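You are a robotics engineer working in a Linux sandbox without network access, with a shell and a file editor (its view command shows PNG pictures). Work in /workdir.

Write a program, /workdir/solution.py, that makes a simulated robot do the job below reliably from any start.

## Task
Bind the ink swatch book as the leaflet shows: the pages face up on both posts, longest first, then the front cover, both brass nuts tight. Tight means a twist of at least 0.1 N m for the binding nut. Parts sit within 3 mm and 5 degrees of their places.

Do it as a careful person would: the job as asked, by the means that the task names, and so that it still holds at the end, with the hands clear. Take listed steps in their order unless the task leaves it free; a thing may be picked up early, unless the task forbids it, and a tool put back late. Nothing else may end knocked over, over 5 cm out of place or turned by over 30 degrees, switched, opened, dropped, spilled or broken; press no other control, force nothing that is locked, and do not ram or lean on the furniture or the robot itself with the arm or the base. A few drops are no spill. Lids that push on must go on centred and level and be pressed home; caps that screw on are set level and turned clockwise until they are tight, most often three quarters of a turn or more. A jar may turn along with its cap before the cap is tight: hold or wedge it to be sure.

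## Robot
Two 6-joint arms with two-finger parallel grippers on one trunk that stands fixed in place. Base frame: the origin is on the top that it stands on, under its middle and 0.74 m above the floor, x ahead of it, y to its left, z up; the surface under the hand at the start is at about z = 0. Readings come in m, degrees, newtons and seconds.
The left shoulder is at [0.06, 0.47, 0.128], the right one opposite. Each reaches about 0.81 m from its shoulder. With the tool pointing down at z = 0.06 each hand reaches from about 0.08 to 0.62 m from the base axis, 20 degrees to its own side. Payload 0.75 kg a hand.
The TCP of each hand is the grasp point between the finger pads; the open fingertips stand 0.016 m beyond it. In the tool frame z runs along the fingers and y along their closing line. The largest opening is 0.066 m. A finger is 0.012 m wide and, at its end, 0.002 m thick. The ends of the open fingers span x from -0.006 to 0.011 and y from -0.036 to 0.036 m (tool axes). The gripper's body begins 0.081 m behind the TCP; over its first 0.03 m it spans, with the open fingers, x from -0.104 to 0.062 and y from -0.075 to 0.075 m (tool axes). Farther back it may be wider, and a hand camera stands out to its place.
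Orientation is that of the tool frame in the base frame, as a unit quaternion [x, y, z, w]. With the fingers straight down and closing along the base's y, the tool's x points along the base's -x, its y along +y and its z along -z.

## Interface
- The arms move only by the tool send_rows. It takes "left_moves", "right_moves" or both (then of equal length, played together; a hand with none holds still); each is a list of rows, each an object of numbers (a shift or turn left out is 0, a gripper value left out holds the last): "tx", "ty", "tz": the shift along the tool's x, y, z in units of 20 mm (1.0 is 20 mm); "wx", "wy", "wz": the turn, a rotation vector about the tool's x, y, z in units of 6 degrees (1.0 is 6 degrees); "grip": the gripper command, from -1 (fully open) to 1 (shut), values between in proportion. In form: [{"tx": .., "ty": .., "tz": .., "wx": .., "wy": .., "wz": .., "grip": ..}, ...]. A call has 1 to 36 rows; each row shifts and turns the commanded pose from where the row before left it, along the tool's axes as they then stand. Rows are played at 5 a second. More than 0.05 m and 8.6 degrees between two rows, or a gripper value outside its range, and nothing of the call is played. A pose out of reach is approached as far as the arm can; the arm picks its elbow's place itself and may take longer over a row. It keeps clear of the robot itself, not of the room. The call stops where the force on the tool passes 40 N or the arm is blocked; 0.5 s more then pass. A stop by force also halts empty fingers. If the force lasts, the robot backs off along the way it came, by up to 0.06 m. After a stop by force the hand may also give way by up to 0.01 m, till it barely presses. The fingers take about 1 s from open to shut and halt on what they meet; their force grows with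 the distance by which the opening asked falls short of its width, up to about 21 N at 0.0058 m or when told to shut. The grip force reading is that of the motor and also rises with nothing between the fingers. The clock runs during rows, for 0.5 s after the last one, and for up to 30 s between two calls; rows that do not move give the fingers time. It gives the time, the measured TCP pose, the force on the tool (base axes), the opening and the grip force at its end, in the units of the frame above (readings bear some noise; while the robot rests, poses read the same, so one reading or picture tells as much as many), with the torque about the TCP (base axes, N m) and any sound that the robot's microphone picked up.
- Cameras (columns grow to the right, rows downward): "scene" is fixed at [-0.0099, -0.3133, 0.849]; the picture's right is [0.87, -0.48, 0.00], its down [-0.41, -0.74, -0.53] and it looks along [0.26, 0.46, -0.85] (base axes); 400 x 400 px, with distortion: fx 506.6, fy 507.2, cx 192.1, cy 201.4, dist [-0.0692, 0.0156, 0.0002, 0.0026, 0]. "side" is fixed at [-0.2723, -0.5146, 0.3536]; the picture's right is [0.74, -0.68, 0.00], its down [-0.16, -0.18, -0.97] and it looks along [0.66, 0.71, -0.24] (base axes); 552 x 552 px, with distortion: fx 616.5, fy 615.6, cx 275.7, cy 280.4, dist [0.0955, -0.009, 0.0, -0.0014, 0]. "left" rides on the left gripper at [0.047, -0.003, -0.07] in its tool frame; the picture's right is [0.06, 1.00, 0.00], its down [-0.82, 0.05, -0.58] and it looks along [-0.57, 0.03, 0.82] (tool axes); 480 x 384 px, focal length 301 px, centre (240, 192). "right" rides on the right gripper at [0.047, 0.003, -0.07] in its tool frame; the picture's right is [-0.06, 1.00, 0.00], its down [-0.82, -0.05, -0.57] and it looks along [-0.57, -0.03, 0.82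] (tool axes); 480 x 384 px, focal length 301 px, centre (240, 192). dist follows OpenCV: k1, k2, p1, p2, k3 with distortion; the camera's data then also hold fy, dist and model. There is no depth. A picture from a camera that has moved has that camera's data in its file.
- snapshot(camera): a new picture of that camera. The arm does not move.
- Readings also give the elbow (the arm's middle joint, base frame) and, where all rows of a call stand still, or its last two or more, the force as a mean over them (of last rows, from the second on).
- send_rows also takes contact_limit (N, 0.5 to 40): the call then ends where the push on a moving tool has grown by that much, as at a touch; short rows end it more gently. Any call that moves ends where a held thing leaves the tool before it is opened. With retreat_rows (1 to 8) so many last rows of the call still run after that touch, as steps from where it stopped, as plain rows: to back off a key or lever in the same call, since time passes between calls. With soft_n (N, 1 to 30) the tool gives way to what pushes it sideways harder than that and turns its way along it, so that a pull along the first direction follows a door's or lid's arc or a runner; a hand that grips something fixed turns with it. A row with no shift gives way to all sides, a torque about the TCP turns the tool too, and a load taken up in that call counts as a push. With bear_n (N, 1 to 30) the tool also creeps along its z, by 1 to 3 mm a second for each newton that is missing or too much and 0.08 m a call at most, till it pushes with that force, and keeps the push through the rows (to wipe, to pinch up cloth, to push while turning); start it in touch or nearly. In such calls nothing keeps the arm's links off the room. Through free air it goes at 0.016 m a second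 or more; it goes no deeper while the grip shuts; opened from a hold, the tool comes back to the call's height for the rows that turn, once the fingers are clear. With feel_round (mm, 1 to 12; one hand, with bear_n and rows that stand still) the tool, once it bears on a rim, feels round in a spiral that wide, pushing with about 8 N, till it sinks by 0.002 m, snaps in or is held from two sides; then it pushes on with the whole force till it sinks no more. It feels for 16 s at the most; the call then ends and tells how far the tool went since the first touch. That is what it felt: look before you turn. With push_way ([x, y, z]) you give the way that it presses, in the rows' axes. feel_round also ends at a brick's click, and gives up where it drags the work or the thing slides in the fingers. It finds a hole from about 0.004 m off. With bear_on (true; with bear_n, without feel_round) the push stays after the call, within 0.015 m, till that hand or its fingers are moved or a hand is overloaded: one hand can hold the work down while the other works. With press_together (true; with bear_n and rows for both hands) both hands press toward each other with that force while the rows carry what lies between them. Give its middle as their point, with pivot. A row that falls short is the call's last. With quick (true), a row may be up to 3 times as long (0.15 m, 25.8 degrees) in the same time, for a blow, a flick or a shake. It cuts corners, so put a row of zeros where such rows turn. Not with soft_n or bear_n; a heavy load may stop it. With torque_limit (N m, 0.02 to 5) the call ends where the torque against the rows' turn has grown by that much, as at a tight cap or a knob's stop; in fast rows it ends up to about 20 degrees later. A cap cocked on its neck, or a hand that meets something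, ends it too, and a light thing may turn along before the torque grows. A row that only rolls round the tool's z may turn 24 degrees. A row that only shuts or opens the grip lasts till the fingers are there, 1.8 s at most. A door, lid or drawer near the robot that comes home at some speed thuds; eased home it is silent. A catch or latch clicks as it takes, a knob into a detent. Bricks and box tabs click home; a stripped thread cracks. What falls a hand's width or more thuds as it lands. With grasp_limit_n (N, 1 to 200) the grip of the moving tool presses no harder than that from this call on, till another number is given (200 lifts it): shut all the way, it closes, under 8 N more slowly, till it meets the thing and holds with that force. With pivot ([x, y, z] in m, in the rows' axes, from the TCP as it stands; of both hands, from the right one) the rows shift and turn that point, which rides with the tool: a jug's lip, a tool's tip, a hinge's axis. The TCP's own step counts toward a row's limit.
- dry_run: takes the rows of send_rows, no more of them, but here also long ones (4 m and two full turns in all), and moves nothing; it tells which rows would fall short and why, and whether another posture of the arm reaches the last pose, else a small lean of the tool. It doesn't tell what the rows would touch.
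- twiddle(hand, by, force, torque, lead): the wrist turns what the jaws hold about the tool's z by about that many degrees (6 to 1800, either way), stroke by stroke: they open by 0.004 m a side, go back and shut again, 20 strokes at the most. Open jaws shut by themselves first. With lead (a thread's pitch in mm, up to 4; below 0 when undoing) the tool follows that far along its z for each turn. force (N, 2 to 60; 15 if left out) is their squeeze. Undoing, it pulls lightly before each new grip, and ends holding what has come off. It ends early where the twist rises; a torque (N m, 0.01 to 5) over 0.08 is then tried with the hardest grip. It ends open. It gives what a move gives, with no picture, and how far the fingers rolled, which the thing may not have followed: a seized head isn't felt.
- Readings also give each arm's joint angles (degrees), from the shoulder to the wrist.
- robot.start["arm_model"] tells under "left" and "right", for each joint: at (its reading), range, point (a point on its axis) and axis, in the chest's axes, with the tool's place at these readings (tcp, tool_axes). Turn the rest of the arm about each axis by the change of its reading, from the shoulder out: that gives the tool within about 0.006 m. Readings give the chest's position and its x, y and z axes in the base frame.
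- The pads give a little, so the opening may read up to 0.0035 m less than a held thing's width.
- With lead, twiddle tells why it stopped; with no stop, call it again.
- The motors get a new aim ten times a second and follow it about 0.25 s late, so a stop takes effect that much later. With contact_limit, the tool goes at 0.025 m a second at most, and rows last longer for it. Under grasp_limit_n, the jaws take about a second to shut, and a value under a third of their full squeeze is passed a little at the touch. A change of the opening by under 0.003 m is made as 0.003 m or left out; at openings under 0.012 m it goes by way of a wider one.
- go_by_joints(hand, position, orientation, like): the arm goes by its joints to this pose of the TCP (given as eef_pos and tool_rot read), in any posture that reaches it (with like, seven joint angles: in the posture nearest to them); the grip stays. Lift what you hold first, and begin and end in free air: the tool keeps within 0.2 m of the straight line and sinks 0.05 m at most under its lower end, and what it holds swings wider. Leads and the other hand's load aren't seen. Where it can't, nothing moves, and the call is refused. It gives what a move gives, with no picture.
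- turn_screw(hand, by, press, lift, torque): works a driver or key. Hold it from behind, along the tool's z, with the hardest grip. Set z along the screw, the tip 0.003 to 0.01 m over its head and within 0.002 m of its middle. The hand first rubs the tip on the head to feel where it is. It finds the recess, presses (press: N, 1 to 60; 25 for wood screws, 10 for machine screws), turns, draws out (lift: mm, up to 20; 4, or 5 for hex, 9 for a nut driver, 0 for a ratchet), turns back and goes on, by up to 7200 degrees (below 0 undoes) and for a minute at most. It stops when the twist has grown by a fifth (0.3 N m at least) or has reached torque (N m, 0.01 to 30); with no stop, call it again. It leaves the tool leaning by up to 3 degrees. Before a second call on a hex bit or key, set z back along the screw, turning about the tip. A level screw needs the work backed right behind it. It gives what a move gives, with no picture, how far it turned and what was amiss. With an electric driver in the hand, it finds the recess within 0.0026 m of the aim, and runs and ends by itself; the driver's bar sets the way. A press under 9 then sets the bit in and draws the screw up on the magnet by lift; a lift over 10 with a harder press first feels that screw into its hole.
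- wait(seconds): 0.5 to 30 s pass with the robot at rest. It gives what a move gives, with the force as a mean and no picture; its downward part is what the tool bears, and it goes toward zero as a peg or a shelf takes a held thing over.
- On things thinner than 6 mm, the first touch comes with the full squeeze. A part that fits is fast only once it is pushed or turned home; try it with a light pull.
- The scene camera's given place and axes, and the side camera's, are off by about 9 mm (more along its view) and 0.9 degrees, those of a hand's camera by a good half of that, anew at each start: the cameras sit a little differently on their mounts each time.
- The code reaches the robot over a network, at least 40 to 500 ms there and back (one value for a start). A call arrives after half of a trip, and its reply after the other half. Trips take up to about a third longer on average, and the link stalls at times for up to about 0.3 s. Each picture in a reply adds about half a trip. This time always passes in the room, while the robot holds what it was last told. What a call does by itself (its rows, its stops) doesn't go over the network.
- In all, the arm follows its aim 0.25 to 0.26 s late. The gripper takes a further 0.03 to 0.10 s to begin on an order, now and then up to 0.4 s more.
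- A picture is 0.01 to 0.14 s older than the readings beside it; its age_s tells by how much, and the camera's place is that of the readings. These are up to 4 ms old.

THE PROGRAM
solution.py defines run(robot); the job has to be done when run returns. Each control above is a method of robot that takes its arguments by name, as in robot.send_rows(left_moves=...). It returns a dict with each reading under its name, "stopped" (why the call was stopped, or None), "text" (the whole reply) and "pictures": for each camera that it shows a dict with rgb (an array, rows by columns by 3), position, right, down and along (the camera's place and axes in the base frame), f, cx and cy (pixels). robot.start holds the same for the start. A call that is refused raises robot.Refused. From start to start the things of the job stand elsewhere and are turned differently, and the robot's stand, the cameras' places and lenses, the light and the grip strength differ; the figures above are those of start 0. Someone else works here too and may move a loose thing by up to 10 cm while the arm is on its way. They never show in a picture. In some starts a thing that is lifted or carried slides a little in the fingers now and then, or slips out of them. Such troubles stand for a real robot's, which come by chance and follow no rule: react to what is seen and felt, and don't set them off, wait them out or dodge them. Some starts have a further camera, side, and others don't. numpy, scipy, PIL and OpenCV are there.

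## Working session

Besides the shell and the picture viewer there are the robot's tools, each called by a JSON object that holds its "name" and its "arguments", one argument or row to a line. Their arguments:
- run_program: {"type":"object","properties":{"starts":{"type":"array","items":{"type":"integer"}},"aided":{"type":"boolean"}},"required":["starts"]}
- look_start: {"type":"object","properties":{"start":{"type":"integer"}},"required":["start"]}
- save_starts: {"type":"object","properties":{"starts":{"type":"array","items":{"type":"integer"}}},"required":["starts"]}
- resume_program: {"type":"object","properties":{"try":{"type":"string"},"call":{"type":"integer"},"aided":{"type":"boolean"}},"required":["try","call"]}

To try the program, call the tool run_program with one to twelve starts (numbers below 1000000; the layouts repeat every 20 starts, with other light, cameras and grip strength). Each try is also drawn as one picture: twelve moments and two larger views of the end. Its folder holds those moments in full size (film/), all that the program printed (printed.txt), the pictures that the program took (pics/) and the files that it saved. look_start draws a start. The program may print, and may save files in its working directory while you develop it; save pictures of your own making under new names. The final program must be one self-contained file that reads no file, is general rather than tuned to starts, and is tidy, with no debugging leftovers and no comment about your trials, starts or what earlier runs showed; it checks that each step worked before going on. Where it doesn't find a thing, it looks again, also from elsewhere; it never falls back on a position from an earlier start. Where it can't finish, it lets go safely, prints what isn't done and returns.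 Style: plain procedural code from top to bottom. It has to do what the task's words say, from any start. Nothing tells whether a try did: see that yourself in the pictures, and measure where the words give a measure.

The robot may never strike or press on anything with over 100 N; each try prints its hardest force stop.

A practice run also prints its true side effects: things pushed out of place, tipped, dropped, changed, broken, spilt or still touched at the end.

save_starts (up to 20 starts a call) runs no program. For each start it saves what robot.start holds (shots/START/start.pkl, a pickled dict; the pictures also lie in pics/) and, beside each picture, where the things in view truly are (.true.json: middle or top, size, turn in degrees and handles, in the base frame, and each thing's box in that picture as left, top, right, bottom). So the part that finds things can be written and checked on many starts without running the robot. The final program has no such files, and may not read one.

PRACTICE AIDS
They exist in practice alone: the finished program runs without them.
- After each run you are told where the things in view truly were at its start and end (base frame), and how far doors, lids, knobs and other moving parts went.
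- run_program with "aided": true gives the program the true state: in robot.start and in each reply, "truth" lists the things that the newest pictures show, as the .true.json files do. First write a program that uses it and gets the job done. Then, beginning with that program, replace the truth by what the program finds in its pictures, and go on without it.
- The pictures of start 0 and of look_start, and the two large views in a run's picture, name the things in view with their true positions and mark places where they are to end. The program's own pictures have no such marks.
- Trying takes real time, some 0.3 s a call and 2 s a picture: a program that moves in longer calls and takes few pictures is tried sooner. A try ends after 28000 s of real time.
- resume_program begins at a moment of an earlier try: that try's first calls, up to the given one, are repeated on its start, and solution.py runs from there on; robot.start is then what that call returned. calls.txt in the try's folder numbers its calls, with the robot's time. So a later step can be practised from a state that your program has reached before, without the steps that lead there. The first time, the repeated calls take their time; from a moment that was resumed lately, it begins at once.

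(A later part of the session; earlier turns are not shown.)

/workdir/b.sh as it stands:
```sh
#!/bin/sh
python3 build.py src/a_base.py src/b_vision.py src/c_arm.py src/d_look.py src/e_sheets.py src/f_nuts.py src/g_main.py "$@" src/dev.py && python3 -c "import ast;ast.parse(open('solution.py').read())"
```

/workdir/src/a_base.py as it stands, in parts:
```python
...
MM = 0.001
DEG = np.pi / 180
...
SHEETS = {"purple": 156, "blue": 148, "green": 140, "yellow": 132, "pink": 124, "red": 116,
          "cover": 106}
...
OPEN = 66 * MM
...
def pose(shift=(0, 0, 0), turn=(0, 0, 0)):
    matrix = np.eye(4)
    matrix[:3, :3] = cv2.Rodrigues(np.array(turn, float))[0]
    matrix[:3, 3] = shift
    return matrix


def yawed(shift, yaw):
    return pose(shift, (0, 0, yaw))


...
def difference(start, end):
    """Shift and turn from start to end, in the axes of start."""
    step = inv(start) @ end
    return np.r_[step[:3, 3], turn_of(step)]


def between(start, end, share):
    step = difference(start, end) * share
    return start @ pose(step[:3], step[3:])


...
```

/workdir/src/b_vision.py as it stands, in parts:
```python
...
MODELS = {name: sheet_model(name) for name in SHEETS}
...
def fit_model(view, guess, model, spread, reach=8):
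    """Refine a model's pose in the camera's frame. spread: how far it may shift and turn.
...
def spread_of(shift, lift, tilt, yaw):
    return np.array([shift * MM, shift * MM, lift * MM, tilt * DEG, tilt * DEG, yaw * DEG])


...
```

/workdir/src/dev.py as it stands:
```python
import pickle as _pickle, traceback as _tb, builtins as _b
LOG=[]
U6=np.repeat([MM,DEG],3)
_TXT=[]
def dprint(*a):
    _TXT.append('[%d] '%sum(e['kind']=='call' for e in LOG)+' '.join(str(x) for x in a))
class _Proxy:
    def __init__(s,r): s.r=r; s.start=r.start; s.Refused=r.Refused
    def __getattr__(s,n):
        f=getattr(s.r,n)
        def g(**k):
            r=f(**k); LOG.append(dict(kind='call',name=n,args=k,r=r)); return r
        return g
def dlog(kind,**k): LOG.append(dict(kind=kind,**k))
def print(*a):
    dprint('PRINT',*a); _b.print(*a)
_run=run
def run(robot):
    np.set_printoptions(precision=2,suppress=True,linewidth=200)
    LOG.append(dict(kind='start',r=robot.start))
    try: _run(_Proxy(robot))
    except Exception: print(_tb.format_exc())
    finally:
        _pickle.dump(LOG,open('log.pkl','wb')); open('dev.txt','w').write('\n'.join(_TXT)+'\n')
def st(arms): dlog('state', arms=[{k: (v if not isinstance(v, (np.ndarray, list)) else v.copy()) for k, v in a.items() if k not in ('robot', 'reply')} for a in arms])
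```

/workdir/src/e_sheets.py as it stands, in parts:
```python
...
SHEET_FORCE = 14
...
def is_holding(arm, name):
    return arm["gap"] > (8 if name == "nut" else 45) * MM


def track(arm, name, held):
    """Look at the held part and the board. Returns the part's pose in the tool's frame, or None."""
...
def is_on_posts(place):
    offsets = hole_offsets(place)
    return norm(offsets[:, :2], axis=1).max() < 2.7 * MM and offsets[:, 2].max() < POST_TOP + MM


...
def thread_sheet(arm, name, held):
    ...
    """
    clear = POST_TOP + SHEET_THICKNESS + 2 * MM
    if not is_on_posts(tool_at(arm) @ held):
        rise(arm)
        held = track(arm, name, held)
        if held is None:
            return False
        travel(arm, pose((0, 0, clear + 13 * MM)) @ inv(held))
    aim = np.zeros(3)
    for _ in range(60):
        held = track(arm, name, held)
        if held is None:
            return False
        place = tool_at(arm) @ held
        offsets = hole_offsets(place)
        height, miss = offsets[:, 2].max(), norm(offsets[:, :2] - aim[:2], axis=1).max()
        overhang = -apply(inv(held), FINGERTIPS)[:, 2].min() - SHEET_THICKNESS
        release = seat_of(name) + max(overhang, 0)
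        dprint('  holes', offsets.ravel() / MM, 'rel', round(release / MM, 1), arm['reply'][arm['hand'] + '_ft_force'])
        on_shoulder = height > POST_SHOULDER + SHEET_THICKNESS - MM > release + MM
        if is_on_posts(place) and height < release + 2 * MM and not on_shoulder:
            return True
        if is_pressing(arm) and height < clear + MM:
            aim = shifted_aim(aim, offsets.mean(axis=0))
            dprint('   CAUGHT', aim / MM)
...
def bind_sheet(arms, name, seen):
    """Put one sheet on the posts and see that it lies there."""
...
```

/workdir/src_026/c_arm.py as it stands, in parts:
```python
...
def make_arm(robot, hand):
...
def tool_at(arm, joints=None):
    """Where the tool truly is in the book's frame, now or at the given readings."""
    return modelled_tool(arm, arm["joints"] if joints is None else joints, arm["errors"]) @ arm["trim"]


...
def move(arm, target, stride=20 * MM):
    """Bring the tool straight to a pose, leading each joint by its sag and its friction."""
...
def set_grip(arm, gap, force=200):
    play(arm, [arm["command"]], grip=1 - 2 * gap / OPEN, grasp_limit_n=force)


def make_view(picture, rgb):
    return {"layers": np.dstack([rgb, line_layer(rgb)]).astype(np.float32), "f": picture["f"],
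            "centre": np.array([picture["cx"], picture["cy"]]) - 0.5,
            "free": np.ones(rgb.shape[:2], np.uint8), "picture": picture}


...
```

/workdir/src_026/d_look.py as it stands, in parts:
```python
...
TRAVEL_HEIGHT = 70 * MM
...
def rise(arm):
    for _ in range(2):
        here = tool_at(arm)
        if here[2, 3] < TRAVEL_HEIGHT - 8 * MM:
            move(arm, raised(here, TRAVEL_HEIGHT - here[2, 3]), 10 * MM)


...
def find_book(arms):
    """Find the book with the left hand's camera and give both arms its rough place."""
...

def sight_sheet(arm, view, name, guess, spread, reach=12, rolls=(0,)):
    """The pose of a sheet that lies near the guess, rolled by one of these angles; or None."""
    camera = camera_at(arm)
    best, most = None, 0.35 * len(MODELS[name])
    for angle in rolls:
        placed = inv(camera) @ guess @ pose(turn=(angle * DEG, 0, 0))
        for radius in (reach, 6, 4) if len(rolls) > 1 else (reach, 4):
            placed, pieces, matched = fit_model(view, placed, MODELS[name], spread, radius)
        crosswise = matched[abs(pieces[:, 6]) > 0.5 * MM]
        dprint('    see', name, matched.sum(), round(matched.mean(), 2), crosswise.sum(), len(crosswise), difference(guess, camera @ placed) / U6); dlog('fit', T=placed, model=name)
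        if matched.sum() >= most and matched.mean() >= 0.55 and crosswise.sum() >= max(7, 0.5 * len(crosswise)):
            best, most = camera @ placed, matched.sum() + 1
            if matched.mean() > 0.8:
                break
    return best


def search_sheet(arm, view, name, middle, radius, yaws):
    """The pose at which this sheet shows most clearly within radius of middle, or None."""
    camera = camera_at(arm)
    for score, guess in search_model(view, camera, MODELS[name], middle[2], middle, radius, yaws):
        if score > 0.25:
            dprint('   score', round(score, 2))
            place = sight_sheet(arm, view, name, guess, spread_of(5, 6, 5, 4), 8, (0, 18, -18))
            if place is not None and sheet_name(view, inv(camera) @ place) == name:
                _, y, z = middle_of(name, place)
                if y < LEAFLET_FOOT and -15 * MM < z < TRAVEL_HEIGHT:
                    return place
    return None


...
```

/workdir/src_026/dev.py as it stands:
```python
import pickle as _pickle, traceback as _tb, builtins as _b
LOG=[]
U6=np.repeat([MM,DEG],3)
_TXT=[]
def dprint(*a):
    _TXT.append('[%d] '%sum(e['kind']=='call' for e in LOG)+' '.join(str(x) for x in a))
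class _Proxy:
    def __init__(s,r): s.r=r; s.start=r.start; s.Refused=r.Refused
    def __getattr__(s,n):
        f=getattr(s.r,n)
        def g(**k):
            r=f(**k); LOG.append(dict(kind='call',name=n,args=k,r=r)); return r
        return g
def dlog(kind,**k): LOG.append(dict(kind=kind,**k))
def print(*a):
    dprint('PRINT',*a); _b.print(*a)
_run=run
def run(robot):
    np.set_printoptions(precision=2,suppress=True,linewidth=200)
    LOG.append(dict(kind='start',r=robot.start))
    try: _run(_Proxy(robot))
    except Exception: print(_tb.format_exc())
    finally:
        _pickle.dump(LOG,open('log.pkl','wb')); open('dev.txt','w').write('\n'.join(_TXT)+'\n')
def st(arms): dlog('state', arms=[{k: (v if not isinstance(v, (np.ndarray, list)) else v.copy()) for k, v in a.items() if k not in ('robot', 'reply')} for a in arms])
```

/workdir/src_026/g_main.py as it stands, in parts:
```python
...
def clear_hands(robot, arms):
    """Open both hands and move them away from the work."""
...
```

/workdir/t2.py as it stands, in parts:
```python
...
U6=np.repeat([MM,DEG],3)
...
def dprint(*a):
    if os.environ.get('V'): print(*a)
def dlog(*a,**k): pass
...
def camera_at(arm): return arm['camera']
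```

```bash
cd /workdir && python3 - <<'EOF'
p='src/d_look.py'; s=open(p).read()
old=s[s.index('def sight_sheet'):s.index('def search_sheet')]
new='''def sight_sheet(arm, view, name, guess, spread, rolls=(0,)):
    """The pose of a sheet that lies near the guess, rolled by one of these angles; or None."""
    camera = camera_at(arm)
    best, most = None, 0.35 * len(MODELS[name])
    for angle in rolls:
        for reaches in ((4, 4), (11, 6, 4)):
            placed = inv(camera) @ guess @ pose(turn=(angle * DEG, 0, 0))
            for reach in reaches:
                placed, pieces, matched = fit_model(view, placed, MODELS[name], spread, reach)
            crosswise = matched[abs(pieces[:, 6]) > 0.5 * MM]
            dprint('    see', name, matched.sum(), round(matched.mean(), 2), crosswise.sum(), len(crosswise), difference(guess, camera @ placed) / U6); dlog('fit', T=placed, model=name)
            if matched.sum() > most and matched.mean() >= 0.55 and crosswise.sum() >= max(7, 0.5 * len(crosswise)):
                best, most = camera @ placed, matched.sum()
        if most > 0.8 * len(matched) and best is not None:
            break
    return best


'''
s=s.replace(old,new).replace('spread_of(5, 6, 5, 4), 8, (0, 18, -18))','spread_of(5, 6, 5, 4), (0, 18, -18))')
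open(p,'w').write(s)
EOF
cat > c53.py <<'EOF'
exec(open('t2.py').read())
from multiprocessing import Pool
import re
def job(r):
    L=pickle.load(open(r+'/log.pkl','rb')); k=0; out=[]; v=None
    H={int(m) for m in re.findall(r'\[(\d+)\] +holes',open(r+'/dev.txt').read())}
    prev=None; first=True
    for e in L:
        if e['kind']=='call': k+=1; last=e
        if e['kind']=='view':
            p=list(last['r']['pictures'].values())[0]; v=e,p; first=True
        if e['kind']=='fit' and e['model'] in SHEETS and first:
            first=False; n=e['model']
            if (k in H or k-2 in H) and prev and prev[0]==n and prev[1]==k-2 and k-2 in H:
                vv=make_view(v[1],v[1]['rgb'].astype(np.float32)); vv['free']=v[0]['free']; cam=v[0]['camera']
                t=time.time(); pl=sight_sheet({'camera':cam},vv,n,cam@prev[2],spread_of(3,3,3,3)); t=time.time()-t
                old=difference(prev[2],e['T'])/U6
                T=e['T'] if pl is None else inv(cam)@pl
                out.append((r,k,n,pl is None,old,difference(prev[2],T)/U6,t))
                prev=(n,k,T)
            else: prev=(n,k,e['T'])
    return out
if __name__=='__main__':
    rs=sorted(glob.glob('runs/029_start*')+glob.glob('runs/025_start*')+glob.glob('runs/024_start*'))
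    D=sum(Pool(2).map(job,rs),[])
    print(len(D),np.mean([d[-1] for d in D]))
    for d in D:
        if d[3] or norm(d[4][:2])>1 or norm(d[5][:2])>1: print(*d[:6])
EOF
time python3 c53.py
```

```text
2249 0.03995900071425245
runs/024_start1 56 purple True [ 1.66 -1.79 -6.26 -0.39 -0.38 -0.27] [ 1.66 -1.79 -6.26 -0.39 -0.38 -0.27]
runs/024_start1 127 blue True [ 4.98  0.62 -4.4  -0.3   0.55  0.2 ] [ 4.98  0.62 -4.4  -0.3   0.55  0.2 ]
runs/024_start1 187 green False [ 3.02 -0.04  3.25 -0.09  2.3   0.04] [ 3.02 -0.04  3.25 -0.09  2.3   0.04]
runs/024_start1 189 green False [-2.97 -0.04  1.49  0.14  1.12  0.02] [-2.98 -0.04  1.49  0.14  1.12  0.02]
runs/024_start1 199 green False [ 1.9  -0.02  1.04  0.15  0.78  0.  ] [-0.03 -0.03  0.99  0.08  0.7   0.02]
runs/024_start1 205 green False [-0.21 -0.2  -6.94 -0.26  0.11 -0.04] [4.65 1.46 0.38 0.43 0.33 0.04]
runs/024_start1 253 yellow False [ 0.63  1.87 -5.14 -0.28 -0.62  0.13] [ 0.63  1.87 -5.14 -0.28 -0.62  0.13]
runs/024_start1 285 pink False [-0.12  1.06 -4.52  0.25 -0.74 -0.06] [-0.12  1.06 -4.52  0.25 -0.74 -0.06]
runs/024_start1 317 red False [-0.41  0.94 -5.02 -1.07 -1.19 -0.2 ] [-0.41  0.93 -5.01 -1.07 -1.19 -0.19]
runs/024_start12 83 purple False [-0.25  1.35 -1.75 -0.64  0.07 -0.45] [-0.25  1.35 -1.75 -0.64  0.07 -0.45]
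runs/024_start12 273 pink True [ 0.3   2.16 -5.22  0.07  0.77 -0.27] [ 0.3   2.16 -5.22  0.07  0.77 -0.27]
runs/024_start12 339 cover True [-0.01  0.51 -5.47 -1.1  -1.31  0.22] [-0.01  0.51 -5.47 -1.1  -1.31  0.22]
runs/024_start13 74 purple False [-1.21 -1.22 -4.07  0.04 -0.15  0.09] [-1.21 -1.22 -4.07  0.04 -0.15  0.08]
runs/024_start13 176 green False [-0.41 -3.54 -4.2  -0.44  0.08  0.59] [-0.41 -3.54 -4.2  -0.44  0.08  0.59]
runs/024_start13 212 yellow True [ 0.29  3.18 -3.22  0.27 -0.62  0.29] [ 0.29  3.18 -3.22  0.27 -0.62  0.29]
runs/024_start13 255 pink False [-0.06  1.32 -5.73  0.66 -0.64 -0.13] [-0.06  1.32 -5.73  0.66 -0.64 -0.13]
runs/024_start13 349 cover False [ 1.04  0.18 -0.45 -0.7  -1.46  0.18] [ 1.04  0.18 -0.45 -0.7  -1.45  0.18]
runs/024_start5 80 purple False [-1.57 -2.01 -2.62 -0.45  0.69  0.51] [ 4.83 -2.01 -2.91 -0.08  0.49  0.53]
runs/024_start5 136 blue False [ 1.01 -0.07 -3.08 -0.39  0.1  -0.55] [ 1.01 -0.07 -3.08 -0.39  0.1  -0.55]
runs/024_start5 177 green True [-0.22  4.1  -4.11 -0.53  0.55 -0.45] [-0.22  4.1  -4.11 -0.53  0.55 -0.45]
runs/024_start5 217 yellow False [-0.79  1.33 -3.57 -0.1  -0.29  0.41] [-0.79  1.33 -3.56 -0.08 -0.29  0.41]
runs/024_start5 274 pink False [-1.22  0.55 -4.05  0.43  0.16 -0.  ] [-1.22  0.55 -4.05  0.43  0.16 -0.  ]
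runs/024_start5 317 red False [ 0.57 -1.09 -2.38 -0.85  1.39  0.16] [ 0.57 -1.09 -2.38 -0.85  1.38  0.16]
runs/024_start5 347 cover False [ 0.26 -1.32 -1.97 -1.42  0.05  0.2 ] [ 0.26 -1.32 -1.98 -1.42  0.04  0.2 ]
runs/024_start7 119 blue False [ 0.58 -0.91 -4.78 -0.64  0.19 -0.36] [ 0.58 -0.91 -4.78 -0.64  0.2  -0.36]
runs/024_start7 213 yellow False [-0.38  1.69 -3.32 -0.03 -0.27  0.08] [-0.38  1.69 -3.32 -0.04 -0.27  0.08]
runs/024_start7 262 pink True [ 0.42  3.64 -5.26  0.39  0.33 -0.01] [ 0.42  3.64 -5.26  0.39  0.33 -0.01]
runs/024_start7 336 cover False [ 0.37 -1.57 -2.77 -0.74 -1.53  0.14] [ 0.37 -1.57 -2.77 -0.74 -1.53  0.14]
runs/024_start8 75 purple False [ 1.61  0.45 -2.55 -0.09 -0.22  0.43] [ 1.61  0.45 -2.55 -0.09 -0.22  0.43]
runs/024_start8 120 blue True [ 0.07  5.39 -5.39 -0.59 -0.11  0.51] [ 0.07  5.39 -5.39 -0.59 -0.11  0.51]
runs/024_start8 309 yellow False [ 0.74 -2.4  -5.32 -0.27 -0.41 -0.01] [ 0.74 -2.4  -5.32 -0.27 -0.41 -0.01]
runs/024_start8 354 pink False [ 0.26 -2.12 -7.31 -0.18 -1.63  0.03] [ 0.26 -2.12 -7.31 -0.19 -1.63  0.03]
runs/024_start8 456 cover False [ 0.86 -1.46 -3.88  0.08 -1.57 -0.03] [ 0.86 -1.46 -3.87  0.09 -1.55 -0.03]
runs/025_start12 72 purple False [-0.58  0.59 -4.86  0.01  1.12 -0.14] [ -0.39  -1.27 -10.23   2.7   -3.37   1.2 ]
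runs/025_start12 178 green False [ 0.32  3.59 -3.1  -0.28  0.76 -0.7 ] [ 0.32  3.59 -3.1  -0.28  0.76 -0.7 ]
runs/025_start12 212 yellow False [ 0.4   1.63 -5.65 -0.35 -0.39  0.23] [ 0.4   1.63 -5.65 -0.35 -0.39  0.23]
runs/025_start12 245 pink True [-0.46  1.55 -7.13 -0.05 -0.23  0.1 ] [-0.46  1.55 -7.13 -0.05 -0.23  0.1 ]
runs/025_start12 275 red False [-0.32  1.09 -6.25 -0.42  0.04 -0.24] [-0.32  1.09 -6.25 -0.43  0.04 -0.24]
runs/025_start14 69 purple True [-0.47  1.73 -1.79  2.93 -3.09 -1.22] [-0.47  1.73 -1.79  2.93 -3.09 -1.22]
runs/025_start14 73 purple False [ 0.41 -1.35 -6.41 -5.16 -3.65  0.89] [ 0.41 -1.35 -6.41 -5.16 -3.65  0.89]
runs/025_start14 179 green True [-1.55  1.   -2.36 -0.29  0.74 -0.45] [-1.55  1.   -2.36 -0.29  0.74 -0.45]
runs/025_start16 56 purple False [-1.22  0.05 -4.63 -0.7  -0.12 -0.08] [-1.22  0.05 -4.63 -0.7  -0.12 -0.08]
runs/025_start16 101 blue False [-0.27  1.88 -3.57 -0.39  0.31  0.06] [-0.27  1.88 -3.57 -0.39  0.31  0.06]
runs/025_start16 159 green True [ 0.41 -0.03  0.01 -0.01  0.04  0.03] [ 0.41 -0.03  0.01 -0.01  0.04  0.03]
runs/025_start16 236 pink False [ 0.94 -1.41 -4.18 -0.22 -0.14  0.04] [ 0.95 -1.41 -4.17 -0.09 -0.09  0.04]
runs/025_start16 306 cover False [-0.89 -0.62  0.63 -1.94  2.25 -0.02] [-0.89 -0.62  0.63 -1.93  2.25 -0.02]
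runs/025_start17 107 blue False [ 2.18  0.03 -0.5  -0.08 -0.4  -0.01] [ 0.05 -0.01 -0.    0.09 -0.01 -0.  ]
runs/025_start17 157 green False [ 1.47 -0.03 -0.09 -0.06 -0.02  0.02] [ 0.05 -0.02  0.05 -0.02  0.08  0.02]
runs/025_start17 163 green True [-1.09 -0.11 -5.04 -0.41  0.13 -0.08] [-1.09 -0.11 -5.04 -0.41  0.13 -0.08]
runs/025_start17 206 yellow True [-0.15 -1.1  -7.53 -0.48 -0.31 -0.05] [-0.15 -1.1  -7.53 -0.48 -0.31 -0.05]
runs/025_start17 303 cover False [-1.43  0.57  0.63  5.74  0.1  -0.13] [-1.43  0.57  0.63  5.74  0.1  -0.13]
runs/025_start18 60 purple True [ 0.32 -0.48 -5.8   0.02 -0.18  0.35] [ 0.32 -0.48 -5.8   0.02 -0.18  0.35]
runs/025_start18 103 blue False [ 0.64 -0.39 -4.   -0.34  0.2  -0.19] [ 1.8  -1.24 -7.33  0.41 -2.47  0.43]
runs/025_start18 157 green True [-1.13  0.17 -4.84  0.1   0.25 -0.21] [-1.13  0.17 -4.84  0.1   0.25 -0.21]
runs/025_start18 230 pink True [-0.01  0.85 -7.84  0.54 -0.88  0.16] [-0.01  0.85 -7.84  0.54 -0.88  0.16]
runs/025_start18 262 red False [-0.03 -1.17 -4.45 -1.09 -0.55 -0.19] [-0.03 -1.17 -4.45 -1.1  -0.55 -0.19]
runs/025_start18 303 cover False [-0.46  1.17 -2.32 -5.49 -0.15  0.06] [-0.46  1.17 -2.32 -5.49 -0.15  0.06]
runs/025_start19 180 green False [ 0.96  0.44 -2.91 -0.65  0.5   0.1 ] [ 0.96  0.44 -2.91 -0.65  0.5   0.1 ]
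runs/025_start19 294 red False [-0.63 -0.92 -5.14 -0.96 -0.47  0.52] [-0.63 -0.92 -5.14 -0.97 -0.47  0.52]
runs/025_start2 97 purple False [-0.88 -1.52 -4.71 -0.51  0.23  0.31] [-0.36 -2.86 -8.57  1.52 -2.98  1.23]
runs/025_start2 144 blue True [ 0.8   0.09 -6.46 -0.33 -0.45  0.04] [ 0.8   0.09 -6.46 -0.33 -0.45  0.04]
runs/025_start2 341 red False [-0.72  2.61 -6.28 -0.7  -1.34 -0.2 ] [-0.72  2.61 -6.28 -0.7  -1.35 -0.2 ]
runs/025_start8 62 purple True [ 0.44  0.59 -6.66  0.17 -0.15  0.29] [ 0.44  0.59 -6.66  0.17 -0.15  0.29]
runs/025_start8 112 blue True [-1.61  3.41 -4.13 -0.4   0.23  0.61] [-1.61  3.41 -4.13 -0.4   0.23  0.61]
runs/025_start8 154 green False [ 1.99  0.02 -0.15 -0.13 -0.12 -0.01] [-0.1   0.   -0.28 -0.13 -0.23 -0.  ]
runs/025_start8 178 green False [ 0.03 -2.99 -5.87 -0.5   0.04  0.18] [ 0.03 -2.99 -5.87 -0.5   0.04  0.18]
runs/025_start8 245 pink False [-0.05 -2.32 -5.46 -0.08 -0.21 -0.13] [-0.05 -2.32 -5.46 -0.09 -0.21 -0.13]
runs/025_start8 281 red False [ 0.81 -1.36 -5.64 -0.39 -0.1   0.17] [ 0.81 -1.36 -5.64 -0.39 -0.1   0.17]
runs/029_start100 129 blue False [-0.33 -0.01 -5.26 -0.14  0.27  0.47] [ 2.82 -1.09 -8.78  1.55 -3.09  1.39]
runs/029_start100 268 pink False [-0.58  1.37 -5.4   0.46  0.05 -0.17] [-0.58  1.37 -5.4   0.46  0.05 -0.17]
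runs/029_start100 298 red False [-0.13  1.1  -4.93 -0.48  0.98  0.72] [-0.13  1.1  -4.93 -0.48  0.97  0.72]
runs/029_start100 380 cover False [ 0.6   1.06 -1.07 -1.17 -0.27  0.06] [ 0.6   1.06 -1.07 -1.18 -0.27  0.06]
runs/029_start101 70 purple True [-0.23 -1.2  -8.08 -0.66 -0.12 -0.5 ] [-0.23 -1.2  -8.08 -0.66 -0.12 -0.5 ]
runs/029_start101 119 blue True [ 0.57 -0.26 -4.42 -0.58  1.17  0.26] [ 0.57 -0.26 -4.42 -0.58  1.17  0.26]
runs/029_start101 179 green True [-1.06 -1.19 -4.9  -0.82  0.54  0.16] [-1.06 -1.19 -4.9  -0.82  0.54  0.16]
runs/029_start101 213 yellow False [ 0.04  1.67 -4.23 -0.26 -0.69  0.44] [ 0.04  1.67 -4.23 -0.26 -0.69  0.44]
runs/029_start101 276 red False [-1.11  0.51 -3.88 -0.84 -0.18  0.35] [-1.13  0.51 -3.9  -0.87 -0.22  0.35]
runs/029_start102 73 purple False [-1.23  1.16 -1.68  0.    0.5  -0.6 ] [-1.23  1.16 -1.68  0.    0.5  -0.6 ]
runs/029_start102 116 blue False [ 0.27 -1.16 -5.33 -0.37 -0.21  0.  ] [ 0.27 -1.16 -5.33 -0.37 -0.21  0.  ]
runs/029_start102 207 yellow True [ 0.33  1.84 -4.33  0.8   0.71 -0.31] [ 0.33  1.84 -4.33  0.8   0.71 -0.31]
runs/029_start102 258 pink False [ 1.02  1.58 -2.27 -0.22 -0.11  0.29] [ 1.02  1.58 -2.27 -0.23 -0.11  0.29]
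runs/029_start102 298 red False [ 1.33  0.44 -6.59 -0.39 -0.36  0.09] [ 1.19  0.26 -3.8   7.29 -1.99  0.65]
runs/029_start102 328 cover False [ 0.03 -0.23 -5.47 -1.18 -2.53  0.14] [-3.68 -0.21 -5.55 -1.06 -2.24  0.06]
runs/029_start103 61 purple False [ 0.84 -0.78 -3.7  -0.31 -0.35 -0.29] [ 0.84 -0.78 -3.71 -0.31 -0.35 -0.29]
runs/029_start103 142 green False [ 1.15  0.5  -3.86  1.41 -4.46 -0.42] [ 1.15  0.5  -3.86  1.43 -4.46 -0.42]
runs/029_start103 144 green False [-1.06 -0.33 -1.5  -0.83 -0.87  0.25] [-1.06 -0.33 -1.5  -0.83 -0.87  0.25]
runs/029_start103 195 yellow False [ 0.76  0.98 -4.89 -0.31 -0.36 -0.15] [ 0.77  0.98 -4.88 -0.29 -0.35 -0.15]
runs/029_start104 78 purple False [ 0.23  1.44 -1.61 -0.5   0.22  0.11] [ 0.23  1.44 -1.61 -0.5   0.22  0.11]
runs/029_start104 160 green False [ 0.74  1.2  -3.96  0.16  0.03 -0.11] [ 0.74  1.2  -3.96  0.16  0.03 -0.11]
runs/029_start104 261 red False [ 0.43 -1.22 -5.45 -1.05 -0.36  0.32] [ 0.43 -1.22 -5.45 -1.05 -0.36  0.32]
runs/029_start104 290 cover False [ 0.08  2.68 -2.9   0.31 -1.45 -0.11] [ 0.07  2.69 -2.9   0.3  -1.46 -0.11]
runs/029_start105 79 purple False [ 0.42 -0.74 -6.17 -0.19 -0.09  0.59] [ 6.78 -0.66 -6.02  0.12 -0.01  0.57]
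runs/029_start105 126 blue False [ 1.21 -0.23 -3.81 -0.57 -0.63  0.33] [ 1.21 -0.23 -3.81 -0.57 -0.63  0.33]
runs/029_start105 166 green False [-0.38 -4.25 -5.25 -0.06  0.16  0.8 ] [-0.38 -4.25 -5.25 -0.06  0.16  0.8 ]
runs/029_start105 282 red False [-0.82  3.03 -1.12 -0.34 -0.04 -0.02] [-0.82  3.03 -1.12 -0.34 -0.04 -0.02]
runs/029_start105 324 cover False [-0.51  1.16 -0.53 -0.5  -0.59 -0.04] [-0.51  1.16 -0.53 -0.48 -0.6  -0.04]
runs/029_start106 137 blue False [ 4.67  0.97  0.04 -0.1   0.27 -0.2 ] [-0.03  1.    0.53 -0.29  0.62 -0.2 ]
runs/029_start106 214 green False [-0.25 -3.45 -3.01 -0.53 -0.48  0.24] [-0.25 -3.45 -3.02 -0.53 -0.48  0.24]
runs/029_start106 265 yellow False [-0.4   1.34 -3.08 -0.11 -0.22 -0.13] [-0.4   1.34 -3.08 -0.15 -0.22 -0.13]
runs/029_start106 344 red True [-0.01  0.78 -6.22 -0.29 -0.01 -0.03] [-0.01  0.78 -6.22 -0.29 -0.01 -0.03]
runs/029_start106 397 cover False [ 0.86  2.27 -0.46 -1.06 -0.89  0.2 ] [ 0.85  2.26 -0.5  -1.01 -0.93  0.2 ]
runs/029_start107 74 purple False [-1.11 -1.24 -5.48 -0.6   0.44 -0.11] [ 1.38 -2.29 -9.29  1.   -2.91  0.67]
runs/029_start107 127 blue False [ 0.23  1.71 -4.75 -0.34 -0.65 -0.27] [ 0.23  1.71 -4.75 -0.34 -0.65 -0.27]
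runs/029_start107 165 green True [ 1.44  2.27 -7.02 -0.35  0.35  0.32] [ 1.44  2.27 -7.02 -0.35  0.35  0.32]
runs/029_start107 252 pink False [ 0.23 -1.1  -5.64 -0.01  0.68 -0.02] [ 0.23 -1.1  -5.64 -0.01  0.68 -0.02]
runs/029_start107 318 cover True [ 0.07  0.01  0.22  0.87  0.15 -0.08] [ 0.07  0.01  0.22  0.87  0.15 -0.08]
runs/029_start108 117 blue True [ 0.52 -0.53 -5.27 -0.06  0.2   0.14] [ 0.52 -0.53 -5.27 -0.06  0.2   0.14]
runs/029_start108 171 green False [-0.7   0.8  -1.84 -0.11  0.49 -0.08] [-0.7   0.8  -1.84 -0.11  0.49 -0.08]
runs/029_start108 246 pink False [ 1.1  -0.23 -4.71  0.25  0.19  0.26] [ 1.09 -0.22 -4.71  0.25  0.19  0.26]
runs/029_start108 284 red False [-0.26 -1.69 -4.82 -0.47  0.51 -0.02] [-0.28 -1.68 -4.84 -0.51  0.46 -0.02]
runs/029_start109 83 purple True [ -0.75   1.75 -11.26  -0.73   0.06  -0.28] [ -0.75   1.75 -11.26  -0.73   0.06  -0.28]
runs/029_start109 133 blue False [-0.03  1.59 -4.94 -0.77  0.31 -0.11] [ 7.9   1.6  -5.64 -0.63 -0.24 -0.13]
runs/029_start109 202 green False [-0.39 -0.42 -5.21 -0.24  0.34 -0.03] [ 0.91 -1.54 -8.62  1.42 -3.12  0.94]
runs/029_start109 265 yellow False [-0.22  2.01 -2.61 -0.46 -0.22 -0.31] [-0.12  2.04 -2.46 -0.32 -0.12 -0.34]
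runs/029_start109 333 red False [-0.22  1.34 -4.86 -0.87 -0.89  0.27] [-0.22  1.34 -4.86 -0.87 -0.89  0.27]
runs/029_start109 372 cover False [ 0.57 -1.2  -2.63 -1.59 -0.58  0.3 ] [ 0.57 -1.2  -2.63 -1.59 -0.59  0.3 ]
runs/029_start110 114 blue True [ 1.5  -0.69 -4.34 -0.78 -0.43 -0.01] [ 1.5  -0.69 -4.34 -0.78 -0.43 -0.01]
runs/029_start110 150 green False [-0.75  2.7  -4.61 -0.09 -0.19  0.45] [-0.75  2.7  -4.61 -0.09 -0.19  0.45]
runs/029_start110 252 red True [ 0.21 -0.08 -6.27 -0.71  0.08  0.01] [ 0.21 -0.08 -6.27 -0.71  0.08  0.01]
runs/029_start111 69 purple False [ 0.83  0.7  -6.16 -0.55 -0.65 -0.4 ] [ 0.83  0.7  -6.16 -0.56 -0.65 -0.4 ]
runs/029_start111 218 yellow False [ 0.07  2.22 -3.27 -0.   -0.35  0.1 ] [ 0.07  2.22 -3.27 -0.   -0.35  0.1 ]
runs/029_start111 284 red False [-0.02  2.07 -5.9  -0.53 -1.34 -0.11] [-0.02  2.07 -5.89 -0.55 -1.34 -0.11]
real	0m54.520s
user	1m44.932s
sys	0m2.449s
```

```bash
cd /workdir && python3 - <<'EOF'
p='src/e_sheets.py'; s=open(p).read()
s=s.replace('''    aim = np.zeros(3)
    for _ in range(60):
        held = track(arm, name, held)
        if held is None:
            return False
        place = tool_at(arm) @ held
''','''    aim = np.zeros(3)
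    for _ in range(60):
        tracked = track(arm, name, held)
        if tracked is not None:
            held = tracked
        elif not is_holding(arm, name) or not is_on_posts(tool_at(arm) @ held):
            return False
        place = tool_at(arm) @ held
''')
open(p,'w').write(s)
EOF
cat > exp_drop.py <<'EOF'


_thread_sheet = thread_sheet
PLAN = {}


def thread_sheet(arm, name, held):
    """practice only: drop the sheet once on its way"""
    plan = PLAN.pop(name, None)
    if plan is None:
        return _thread_sheet(arm, name, held)
    share, dx, dy, yaw = plan
    rise(arm)
    here = tool_at(arm)
    there = pose((0, 0, 0.053)) @ inv(held)
    target = between(here, there, share)
    target = pose((dx * MM, dy * MM, 0)) @ target
    target = pose(target[:3, 3]) @ yawed((0, 0, 0), yaw * DEG) @ pose(-target[:3, 3]) @ target
    target[2, 3] = max(target[2, 3], TRAVEL_HEIGHT)
    move(arm, target)
    set_grip(arm, OPEN); set_grip(arm, 0, SHEET_FORCE)
    dprint('STAGE', name, plan)
    return _thread_sheet(arm, name, held)


def run(robot):
    arms = [make_arm(robot, hand) for hand in ("left", "right")]
    rng = np.random.default_rng(int(robot.start['left_eef_pos'][0] * 1e4))
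    for name in ("purple", "blue", "green", "yellow"):
        PLAN[name] = (rng.choice([0, 0, rng.uniform(0, 1), rng.uniform(0, 1), 1]), *rng.uniform(-4, 4, 2), rng.uniform(-8, 8))
    seen = {}
    find_book(arms)
    try:
        for name in ("purple", "blue", "green", "yellow"):
            st(arms)
            bind_sheet(arms, name, seen)
    except Unfinished as e:
        print('stopped', e)
    clear_hands(robot, arms)
EOF
./b.sh exp_drop.py
```

```text
(no output)
```

{"name": "run_program", "arguments": {
  "starts": [0,2,3,4,5,7]
}}

```text
start 0: the program ran to its end; ended at 384 s after 268 calls; force stops 0; side effects: none; picture: runs/030_start0/film.png
truly, at the start (base frame, m): purple swatch page middle [0.318, -0.085, 0.017], turned -88.0 degrees; blue swatch page middle [0.22, 0.345, 0.017], turned -93.0 degrees; green swatch page middle [0.416, -0.085, 0.017], turned -89.0 degrees; yellow swatch page middle [0.416, 0.345, 0.017], turned -87.0 degrees; pink swatch page middle [0.22, -0.085, 0.017], turned -92.0 degrees; red swatch page middle [0.318, 0.345, 0.017], turned -91.0 degrees; front cover middle [0.418, 0.13, 0.017], turned -90.0 degrees; binding nut middle [0.343, 0.175, 0.012], turned 90.0 degrees; binding nut middle [0.343, 0.085, 0.012], turned 90.0 degrees; grey project board middle [0.318, 0.13, 0.008], turned -90.0 degrees; back cover middle [0.258, 0.13, 0.023], turned -90.0 degrees; swatch book leaflet middle [0.584, 0.146, 0.133], turned -90.0 degrees
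truly, at the end (base frame, m): purple swatch page middle [0.258, 0.134, 0.012], turned -90.0 degrees; blue swatch page middle [0.258, 0.137, 0.015], turned -90.0 degrees; green swatch page middle [0.257, 0.141, 0.018], turned -90.0 degrees; yellow swatch page middle [0.258, 0.146, 0.021], turned -90.0 degrees; pink swatch page middle [0.22, -0.085, 0.017], turned -92.0 degrees; red swatch page middle [0.318, 0.345, 0.017], turned -91.0 degrees; front cover middle [0.418, 0.13, 0.017], turned -90.0 degrees; binding nut middle [0.343, 0.175, 0.012], turned 90.0 degrees; binding nut middle [0.343, 0.085, 0.012], turned 90.0 degrees; grey project board middle [0.318, 0.13, 0.008], turned -90.0 degrees; back cover middle [0.258, 0.13, 0.023], turned -90.0 degrees; swatch book leaflet middle [0.584, 0.146, 0.133], turned -90.0 degrees

start 2: the program ran to its end; ended at 267 s after 115 calls; force stops 0; side effects: none; picture: runs/030_start2/film.png
truly, at the start (base frame, m): purple swatch page middle [0.318, -0.135, 0.017], turned -88.0 degrees; blue swatch page middle [0.22, 0.295, 0.017], turned -93.0 degrees; green swatch page middle [0.416, -0.135, 0.017], turned -89.0 degrees; yellow swatch page middle [0.416, 0.295, 0.017], turned -87.0 degrees; pink swatch page middle [0.22, -0.135, 0.017], turned -92.0 degrees; red swatch page middle [0.318, 0.295, 0.017], turned -91.0 degrees; front cover middle [0.418, 0.08, 0.017], turned -90.0 degrees; binding nut middle [0.343, 0.125, 0.012], turned 90.0 degrees; binding nut middle [0.343, 0.035, 0.012], turned 90.0 degrees; grey project board middle [0.318, 0.08, 0.008], turned -90.0 degrees; back cover middle [0.258, 0.08, 0.023], turned -90.0 degrees; swatch book leaflet middle [0.586, 0.08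, 0.133], turned -90.0 degrees
truly, at the end (base frame, m): purple swatch page middle [0.261, 0.084, 0.029], turned -90.0 degrees; blue swatch page middle [0.22, 0.295, 0.017], turned -93.0 degrees; green swatch page middle [0.416, -0.135, 0.017], turned -89.0 degrees; yellow swatch page middle [0.416, 0.295, 0.017], turned -87.0 degrees; pink swatch page middle [0.22, -0.135, 0.017], turned -92.0 degrees; red swatch page middle [0.318, 0.295, 0.017], turned -91.0 degrees; front cover middle [0.418, 0.08, 0.017], turned -90.0 degrees; binding nut middle [0.343, 0.125, 0.012], turned 90.0 degrees; binding nut middle [0.343, 0.035, 0.012], turned 90.0 degrees; grey project board middle [0.318, 0.08, 0.008], turned -90.0 degrees; back cover middle [0.258, 0.08, 0.023], turned -90.0 degrees; swatch book leaflet middle [0.586, 0.08, 0.133], turned -90.0 degrees
stopped the purple was not found

start 3: the program ran to its end; ended at 468 s after 288 calls; force stops 0; side effects: none; picture: runs/030_start3/film.png
truly, at the start (base frame, m): purple swatch page middle [0.368, -0.035, 0.017], turned -88.0 degrees; blue swatch page middle [0.27, 0.395, 0.017], turned -93.0 degrees; green swatch page middle [0.466, -0.035, 0.017], turned -89.0 degrees; yellow swatch page middle [0.466, 0.395, 0.017], turned -87.0 degrees; pink swatch page middle [0.27, -0.035, 0.017], turned -92.0 degrees; red swatch page middle [0.368, 0.395, 0.017], turned -91.0 degrees; front cover middle [0.468, 0.18, 0.017], turned -90.0 degrees; binding nut middle [0.393, 0.225, 0.012], turned 90.0 degrees; binding nut middle [0.392, 0.145, 0.012], turned 75.0 degrees; back cover middle [0.308, 0.18, 0.023], turned -90.0 degrees; grey project board middle [0.368, 0.18, 0.008],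 turned -90.0 degrees; swatch book leaflet middle [0.636, 0.18, 0.133], turned -90.0 degrees
truly, at the end (base frame, m): purple swatch page middle [0.308, 0.183, 0.012], turned -90.0 degrees; blue swatch page middle [0.308, 0.187, 0.015], turned -90.0 degrees; green swatch page middle [0.308, 0.191, 0.018], turned -90.0 degrees; yellow swatch page middle [0.308, 0.196, 0.021], turned -90.0 degrees; pink swatch page middle [0.27, -0.035, 0.017], turned -92.0 degrees; red swatch page middle [0.368, 0.395, 0.017], turned -91.0 degrees; front cover middle [0.468, 0.18, 0.017], turned -90.0 degrees; binding nut middle [0.393, 0.225, 0.012], turned 90.0 degrees; binding nut middle [0.392, 0.145, 0.012], turned 75.0 degrees; back cover middle [0.308, 0.18, 0.023], turned -90.0 degrees; grey project board middle [0.368, 0.18, 0.008], turned -90.0 degrees

start 4: the program ran to its end; ended at 361 s after 282 calls; force stops 0; side effects: none; picture: runs/030_start4/film.png
truly, at the start (base frame, m): purple swatch page middle [0.368, -0.135, 0.017], turned -88.0 degrees; blue swatch page middle [0.27, 0.295, 0.017], turned -93.0 degrees; green swatch page middle [0.466, -0.135, 0.017], turned -89.0 degrees; yellow swatch page middle [0.466, 0.295, 0.017], turned -87.0 degrees; pink swatch page middle [0.27, -0.135, 0.017], turned -92.0 degrees; red swatch page middle [0.368, 0.295, 0.017], turned -91.0 degrees; front cover middle [0.468, 0.08, 0.017], turned -90.0 degrees; binding nut middle [0.38, 0.131, 0.012], turned 63.0 degrees; binding nut middle [0.393, 0.035, 0.012], turned 90.0 degrees; back cover middle [0.308, 0.08, 0.023], turned -90.0 degrees; grey project board middle [0.368, 0.08, 0.008], turned -90.0 degrees; swatch book leaflet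 middle [0.633, 0.079, 0.133], turned -90.0 degrees
truly, at the end (base frame, m): purple swatch page middle [0.308, 0.084, 0.012], turned -90.0 degrees; blue swatch page middle [0.307, 0.088, 0.015], turned -90.0 degrees; green swatch page middle [0.308, 0.091, 0.018], turned -90.0 degrees; yellow swatch page middle [0.308, 0.095, 0.021], turned -90.0 degrees; pink swatch page middle [0.27, -0.135, 0.017], turned -92.0 degrees; red swatch page middle [0.368, 0.295, 0.017], turned -91.0 degrees; front cover middle [0.468, 0.08, 0.017], turned -90.0 degrees; binding nut middle [0.38, 0.131, 0.012], turned 63.0 degrees; binding nut middle [0.393, 0.035, 0.012], turned 90.0 degrees; back cover middle [0.308, 0.08, 0.023], turned -90.0 degrees; grey project board middle [0.368, 0.08, 0.008], turned -90.0 degrees

start 5: the program ran to its end; ended at 667 s after 606 calls; force stops 0; side effects: none; picture: runs/030_start5/film.png
truly, at the start (base frame, m): purple swatch page middle [0.318, -0.185, 0.017], turned -88.0 degrees; blue swatch page middle [0.22, 0.245, 0.017], turned -93.0 degrees; green swatch page middle [0.416, -0.185, 0.017], turned -89.0 degrees; yellow swatch page middle [0.416, 0.245, 0.017], turned -87.0 degrees; pink swatch page middle [0.22, -0.185, 0.017], turned -92.0 degrees; red swatch page middle [0.318, 0.245, 0.017], turned -91.0 degrees; front cover middle [0.418, 0.03, 0.017], turned -90.0 degrees; binding nut middle [0.343, 0.075, 0.012], turned 90.0 degrees; binding nut middle [0.356, 0.01, 0.012], turned 154.0 degrees; grey project board middle [0.318, 0.03, 0.008], turned -90.0 degrees; back cover middle [0.258, 0.03, 0.023], turned -90.0 degrees; swatch book leaflet middle [0.586, 0.03, 0.133], turned -90.0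 degrees
truly, at the end (base frame, m): purple swatch page middle [0.257, 0.006, 0.028], turned -88.0 degrees; blue swatch page middle [0.22, 0.245, 0.017], turned -93.0 degrees; green swatch page middle [0.416, -0.185, 0.017], turned -89.0 degrees; yellow swatch page middle [0.416, 0.245, 0.017], turned -87.0 degrees; pink swatch page middle [0.22, -0.185, 0.017], turned -92.0 degrees; red swatch page middle [0.318, 0.245, 0.017], turned -91.0 degrees; front cover middle [0.418, 0.03, 0.017], turned -90.0 degrees; binding nut middle [0.343, 0.075, 0.012], turned 90.0 degrees; binding nut middle [0.356, 0.01, 0.012], turned 154.0 degrees; back cover middle [0.259, 0.03, 0.023], turned -90.0 degrees; grey project board middle [0.318, 0.03, 0.008], turned -90.0 degrees
stopped the purple was not found

start 7: the program ran to its end; ended at 390 s after 278 calls; force stops 0; side effects: none; picture: runs/030_start7/film.png
truly, at the start (base frame, m): purple swatch page middle [0.368, -0.135, 0.017], turned -88.0 degrees; blue swatch page middle [0.27, 0.295, 0.017], turned -93.0 degrees; green swatch page middle [0.466, -0.135, 0.017], turned -89.0 degrees; yellow swatch page middle [0.466, 0.295, 0.017], turned -87.0 degrees; pink swatch page middle [0.27, -0.135, 0.017], turned -92.0 degrees; red swatch page middle [0.368, 0.295, 0.017], turned -91.0 degrees; front cover middle [0.468, 0.08, 0.017], turned -90.0 degrees; binding nut middle [0.393, 0.125, 0.012], turned 90.0 degrees; binding nut middle [0.385, 0.057, 0.012], turned -142.0 degrees; back cover middle [0.308, 0.08, 0.023], turned -90.0 degrees; grey project board middle [0.368, 0.08, 0.008], turned -90.0 degrees; swatch book leaflet middle [0.636, 0.08, 0.133], turned -90.0 degrees
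truly, at the end (base frame, m): purple swatch page middle [0.308, 0.084, 0.012], turned -90.0 degrees; blue swatch page middle [0.307, 0.088, 0.015], turned -90.0 degrees; green swatch page middle [0.307, 0.092, 0.018], turned -90.0 degrees; yellow swatch page middle [0.308, 0.096, 0.021], turned -90.0 degrees; pink swatch page middle [0.27, -0.135, 0.017], turned -92.0 degrees; red swatch page middle [0.368, 0.295, 0.017], turned -91.0 degrees; front cover middle [0.468, 0.08, 0.017], turned -90.0 degrees; binding nut middle [0.393, 0.125, 0.012], turned 90.0 degrees; binding nut middle [0.385, 0.057, 0.012], turned -142.0 degrees; back cover middle [0.308, 0.08, 0.023], turned -90.0 degrees; grey project board middle [0.368, 0.08, 0.008], turned -90.0 degrees
```

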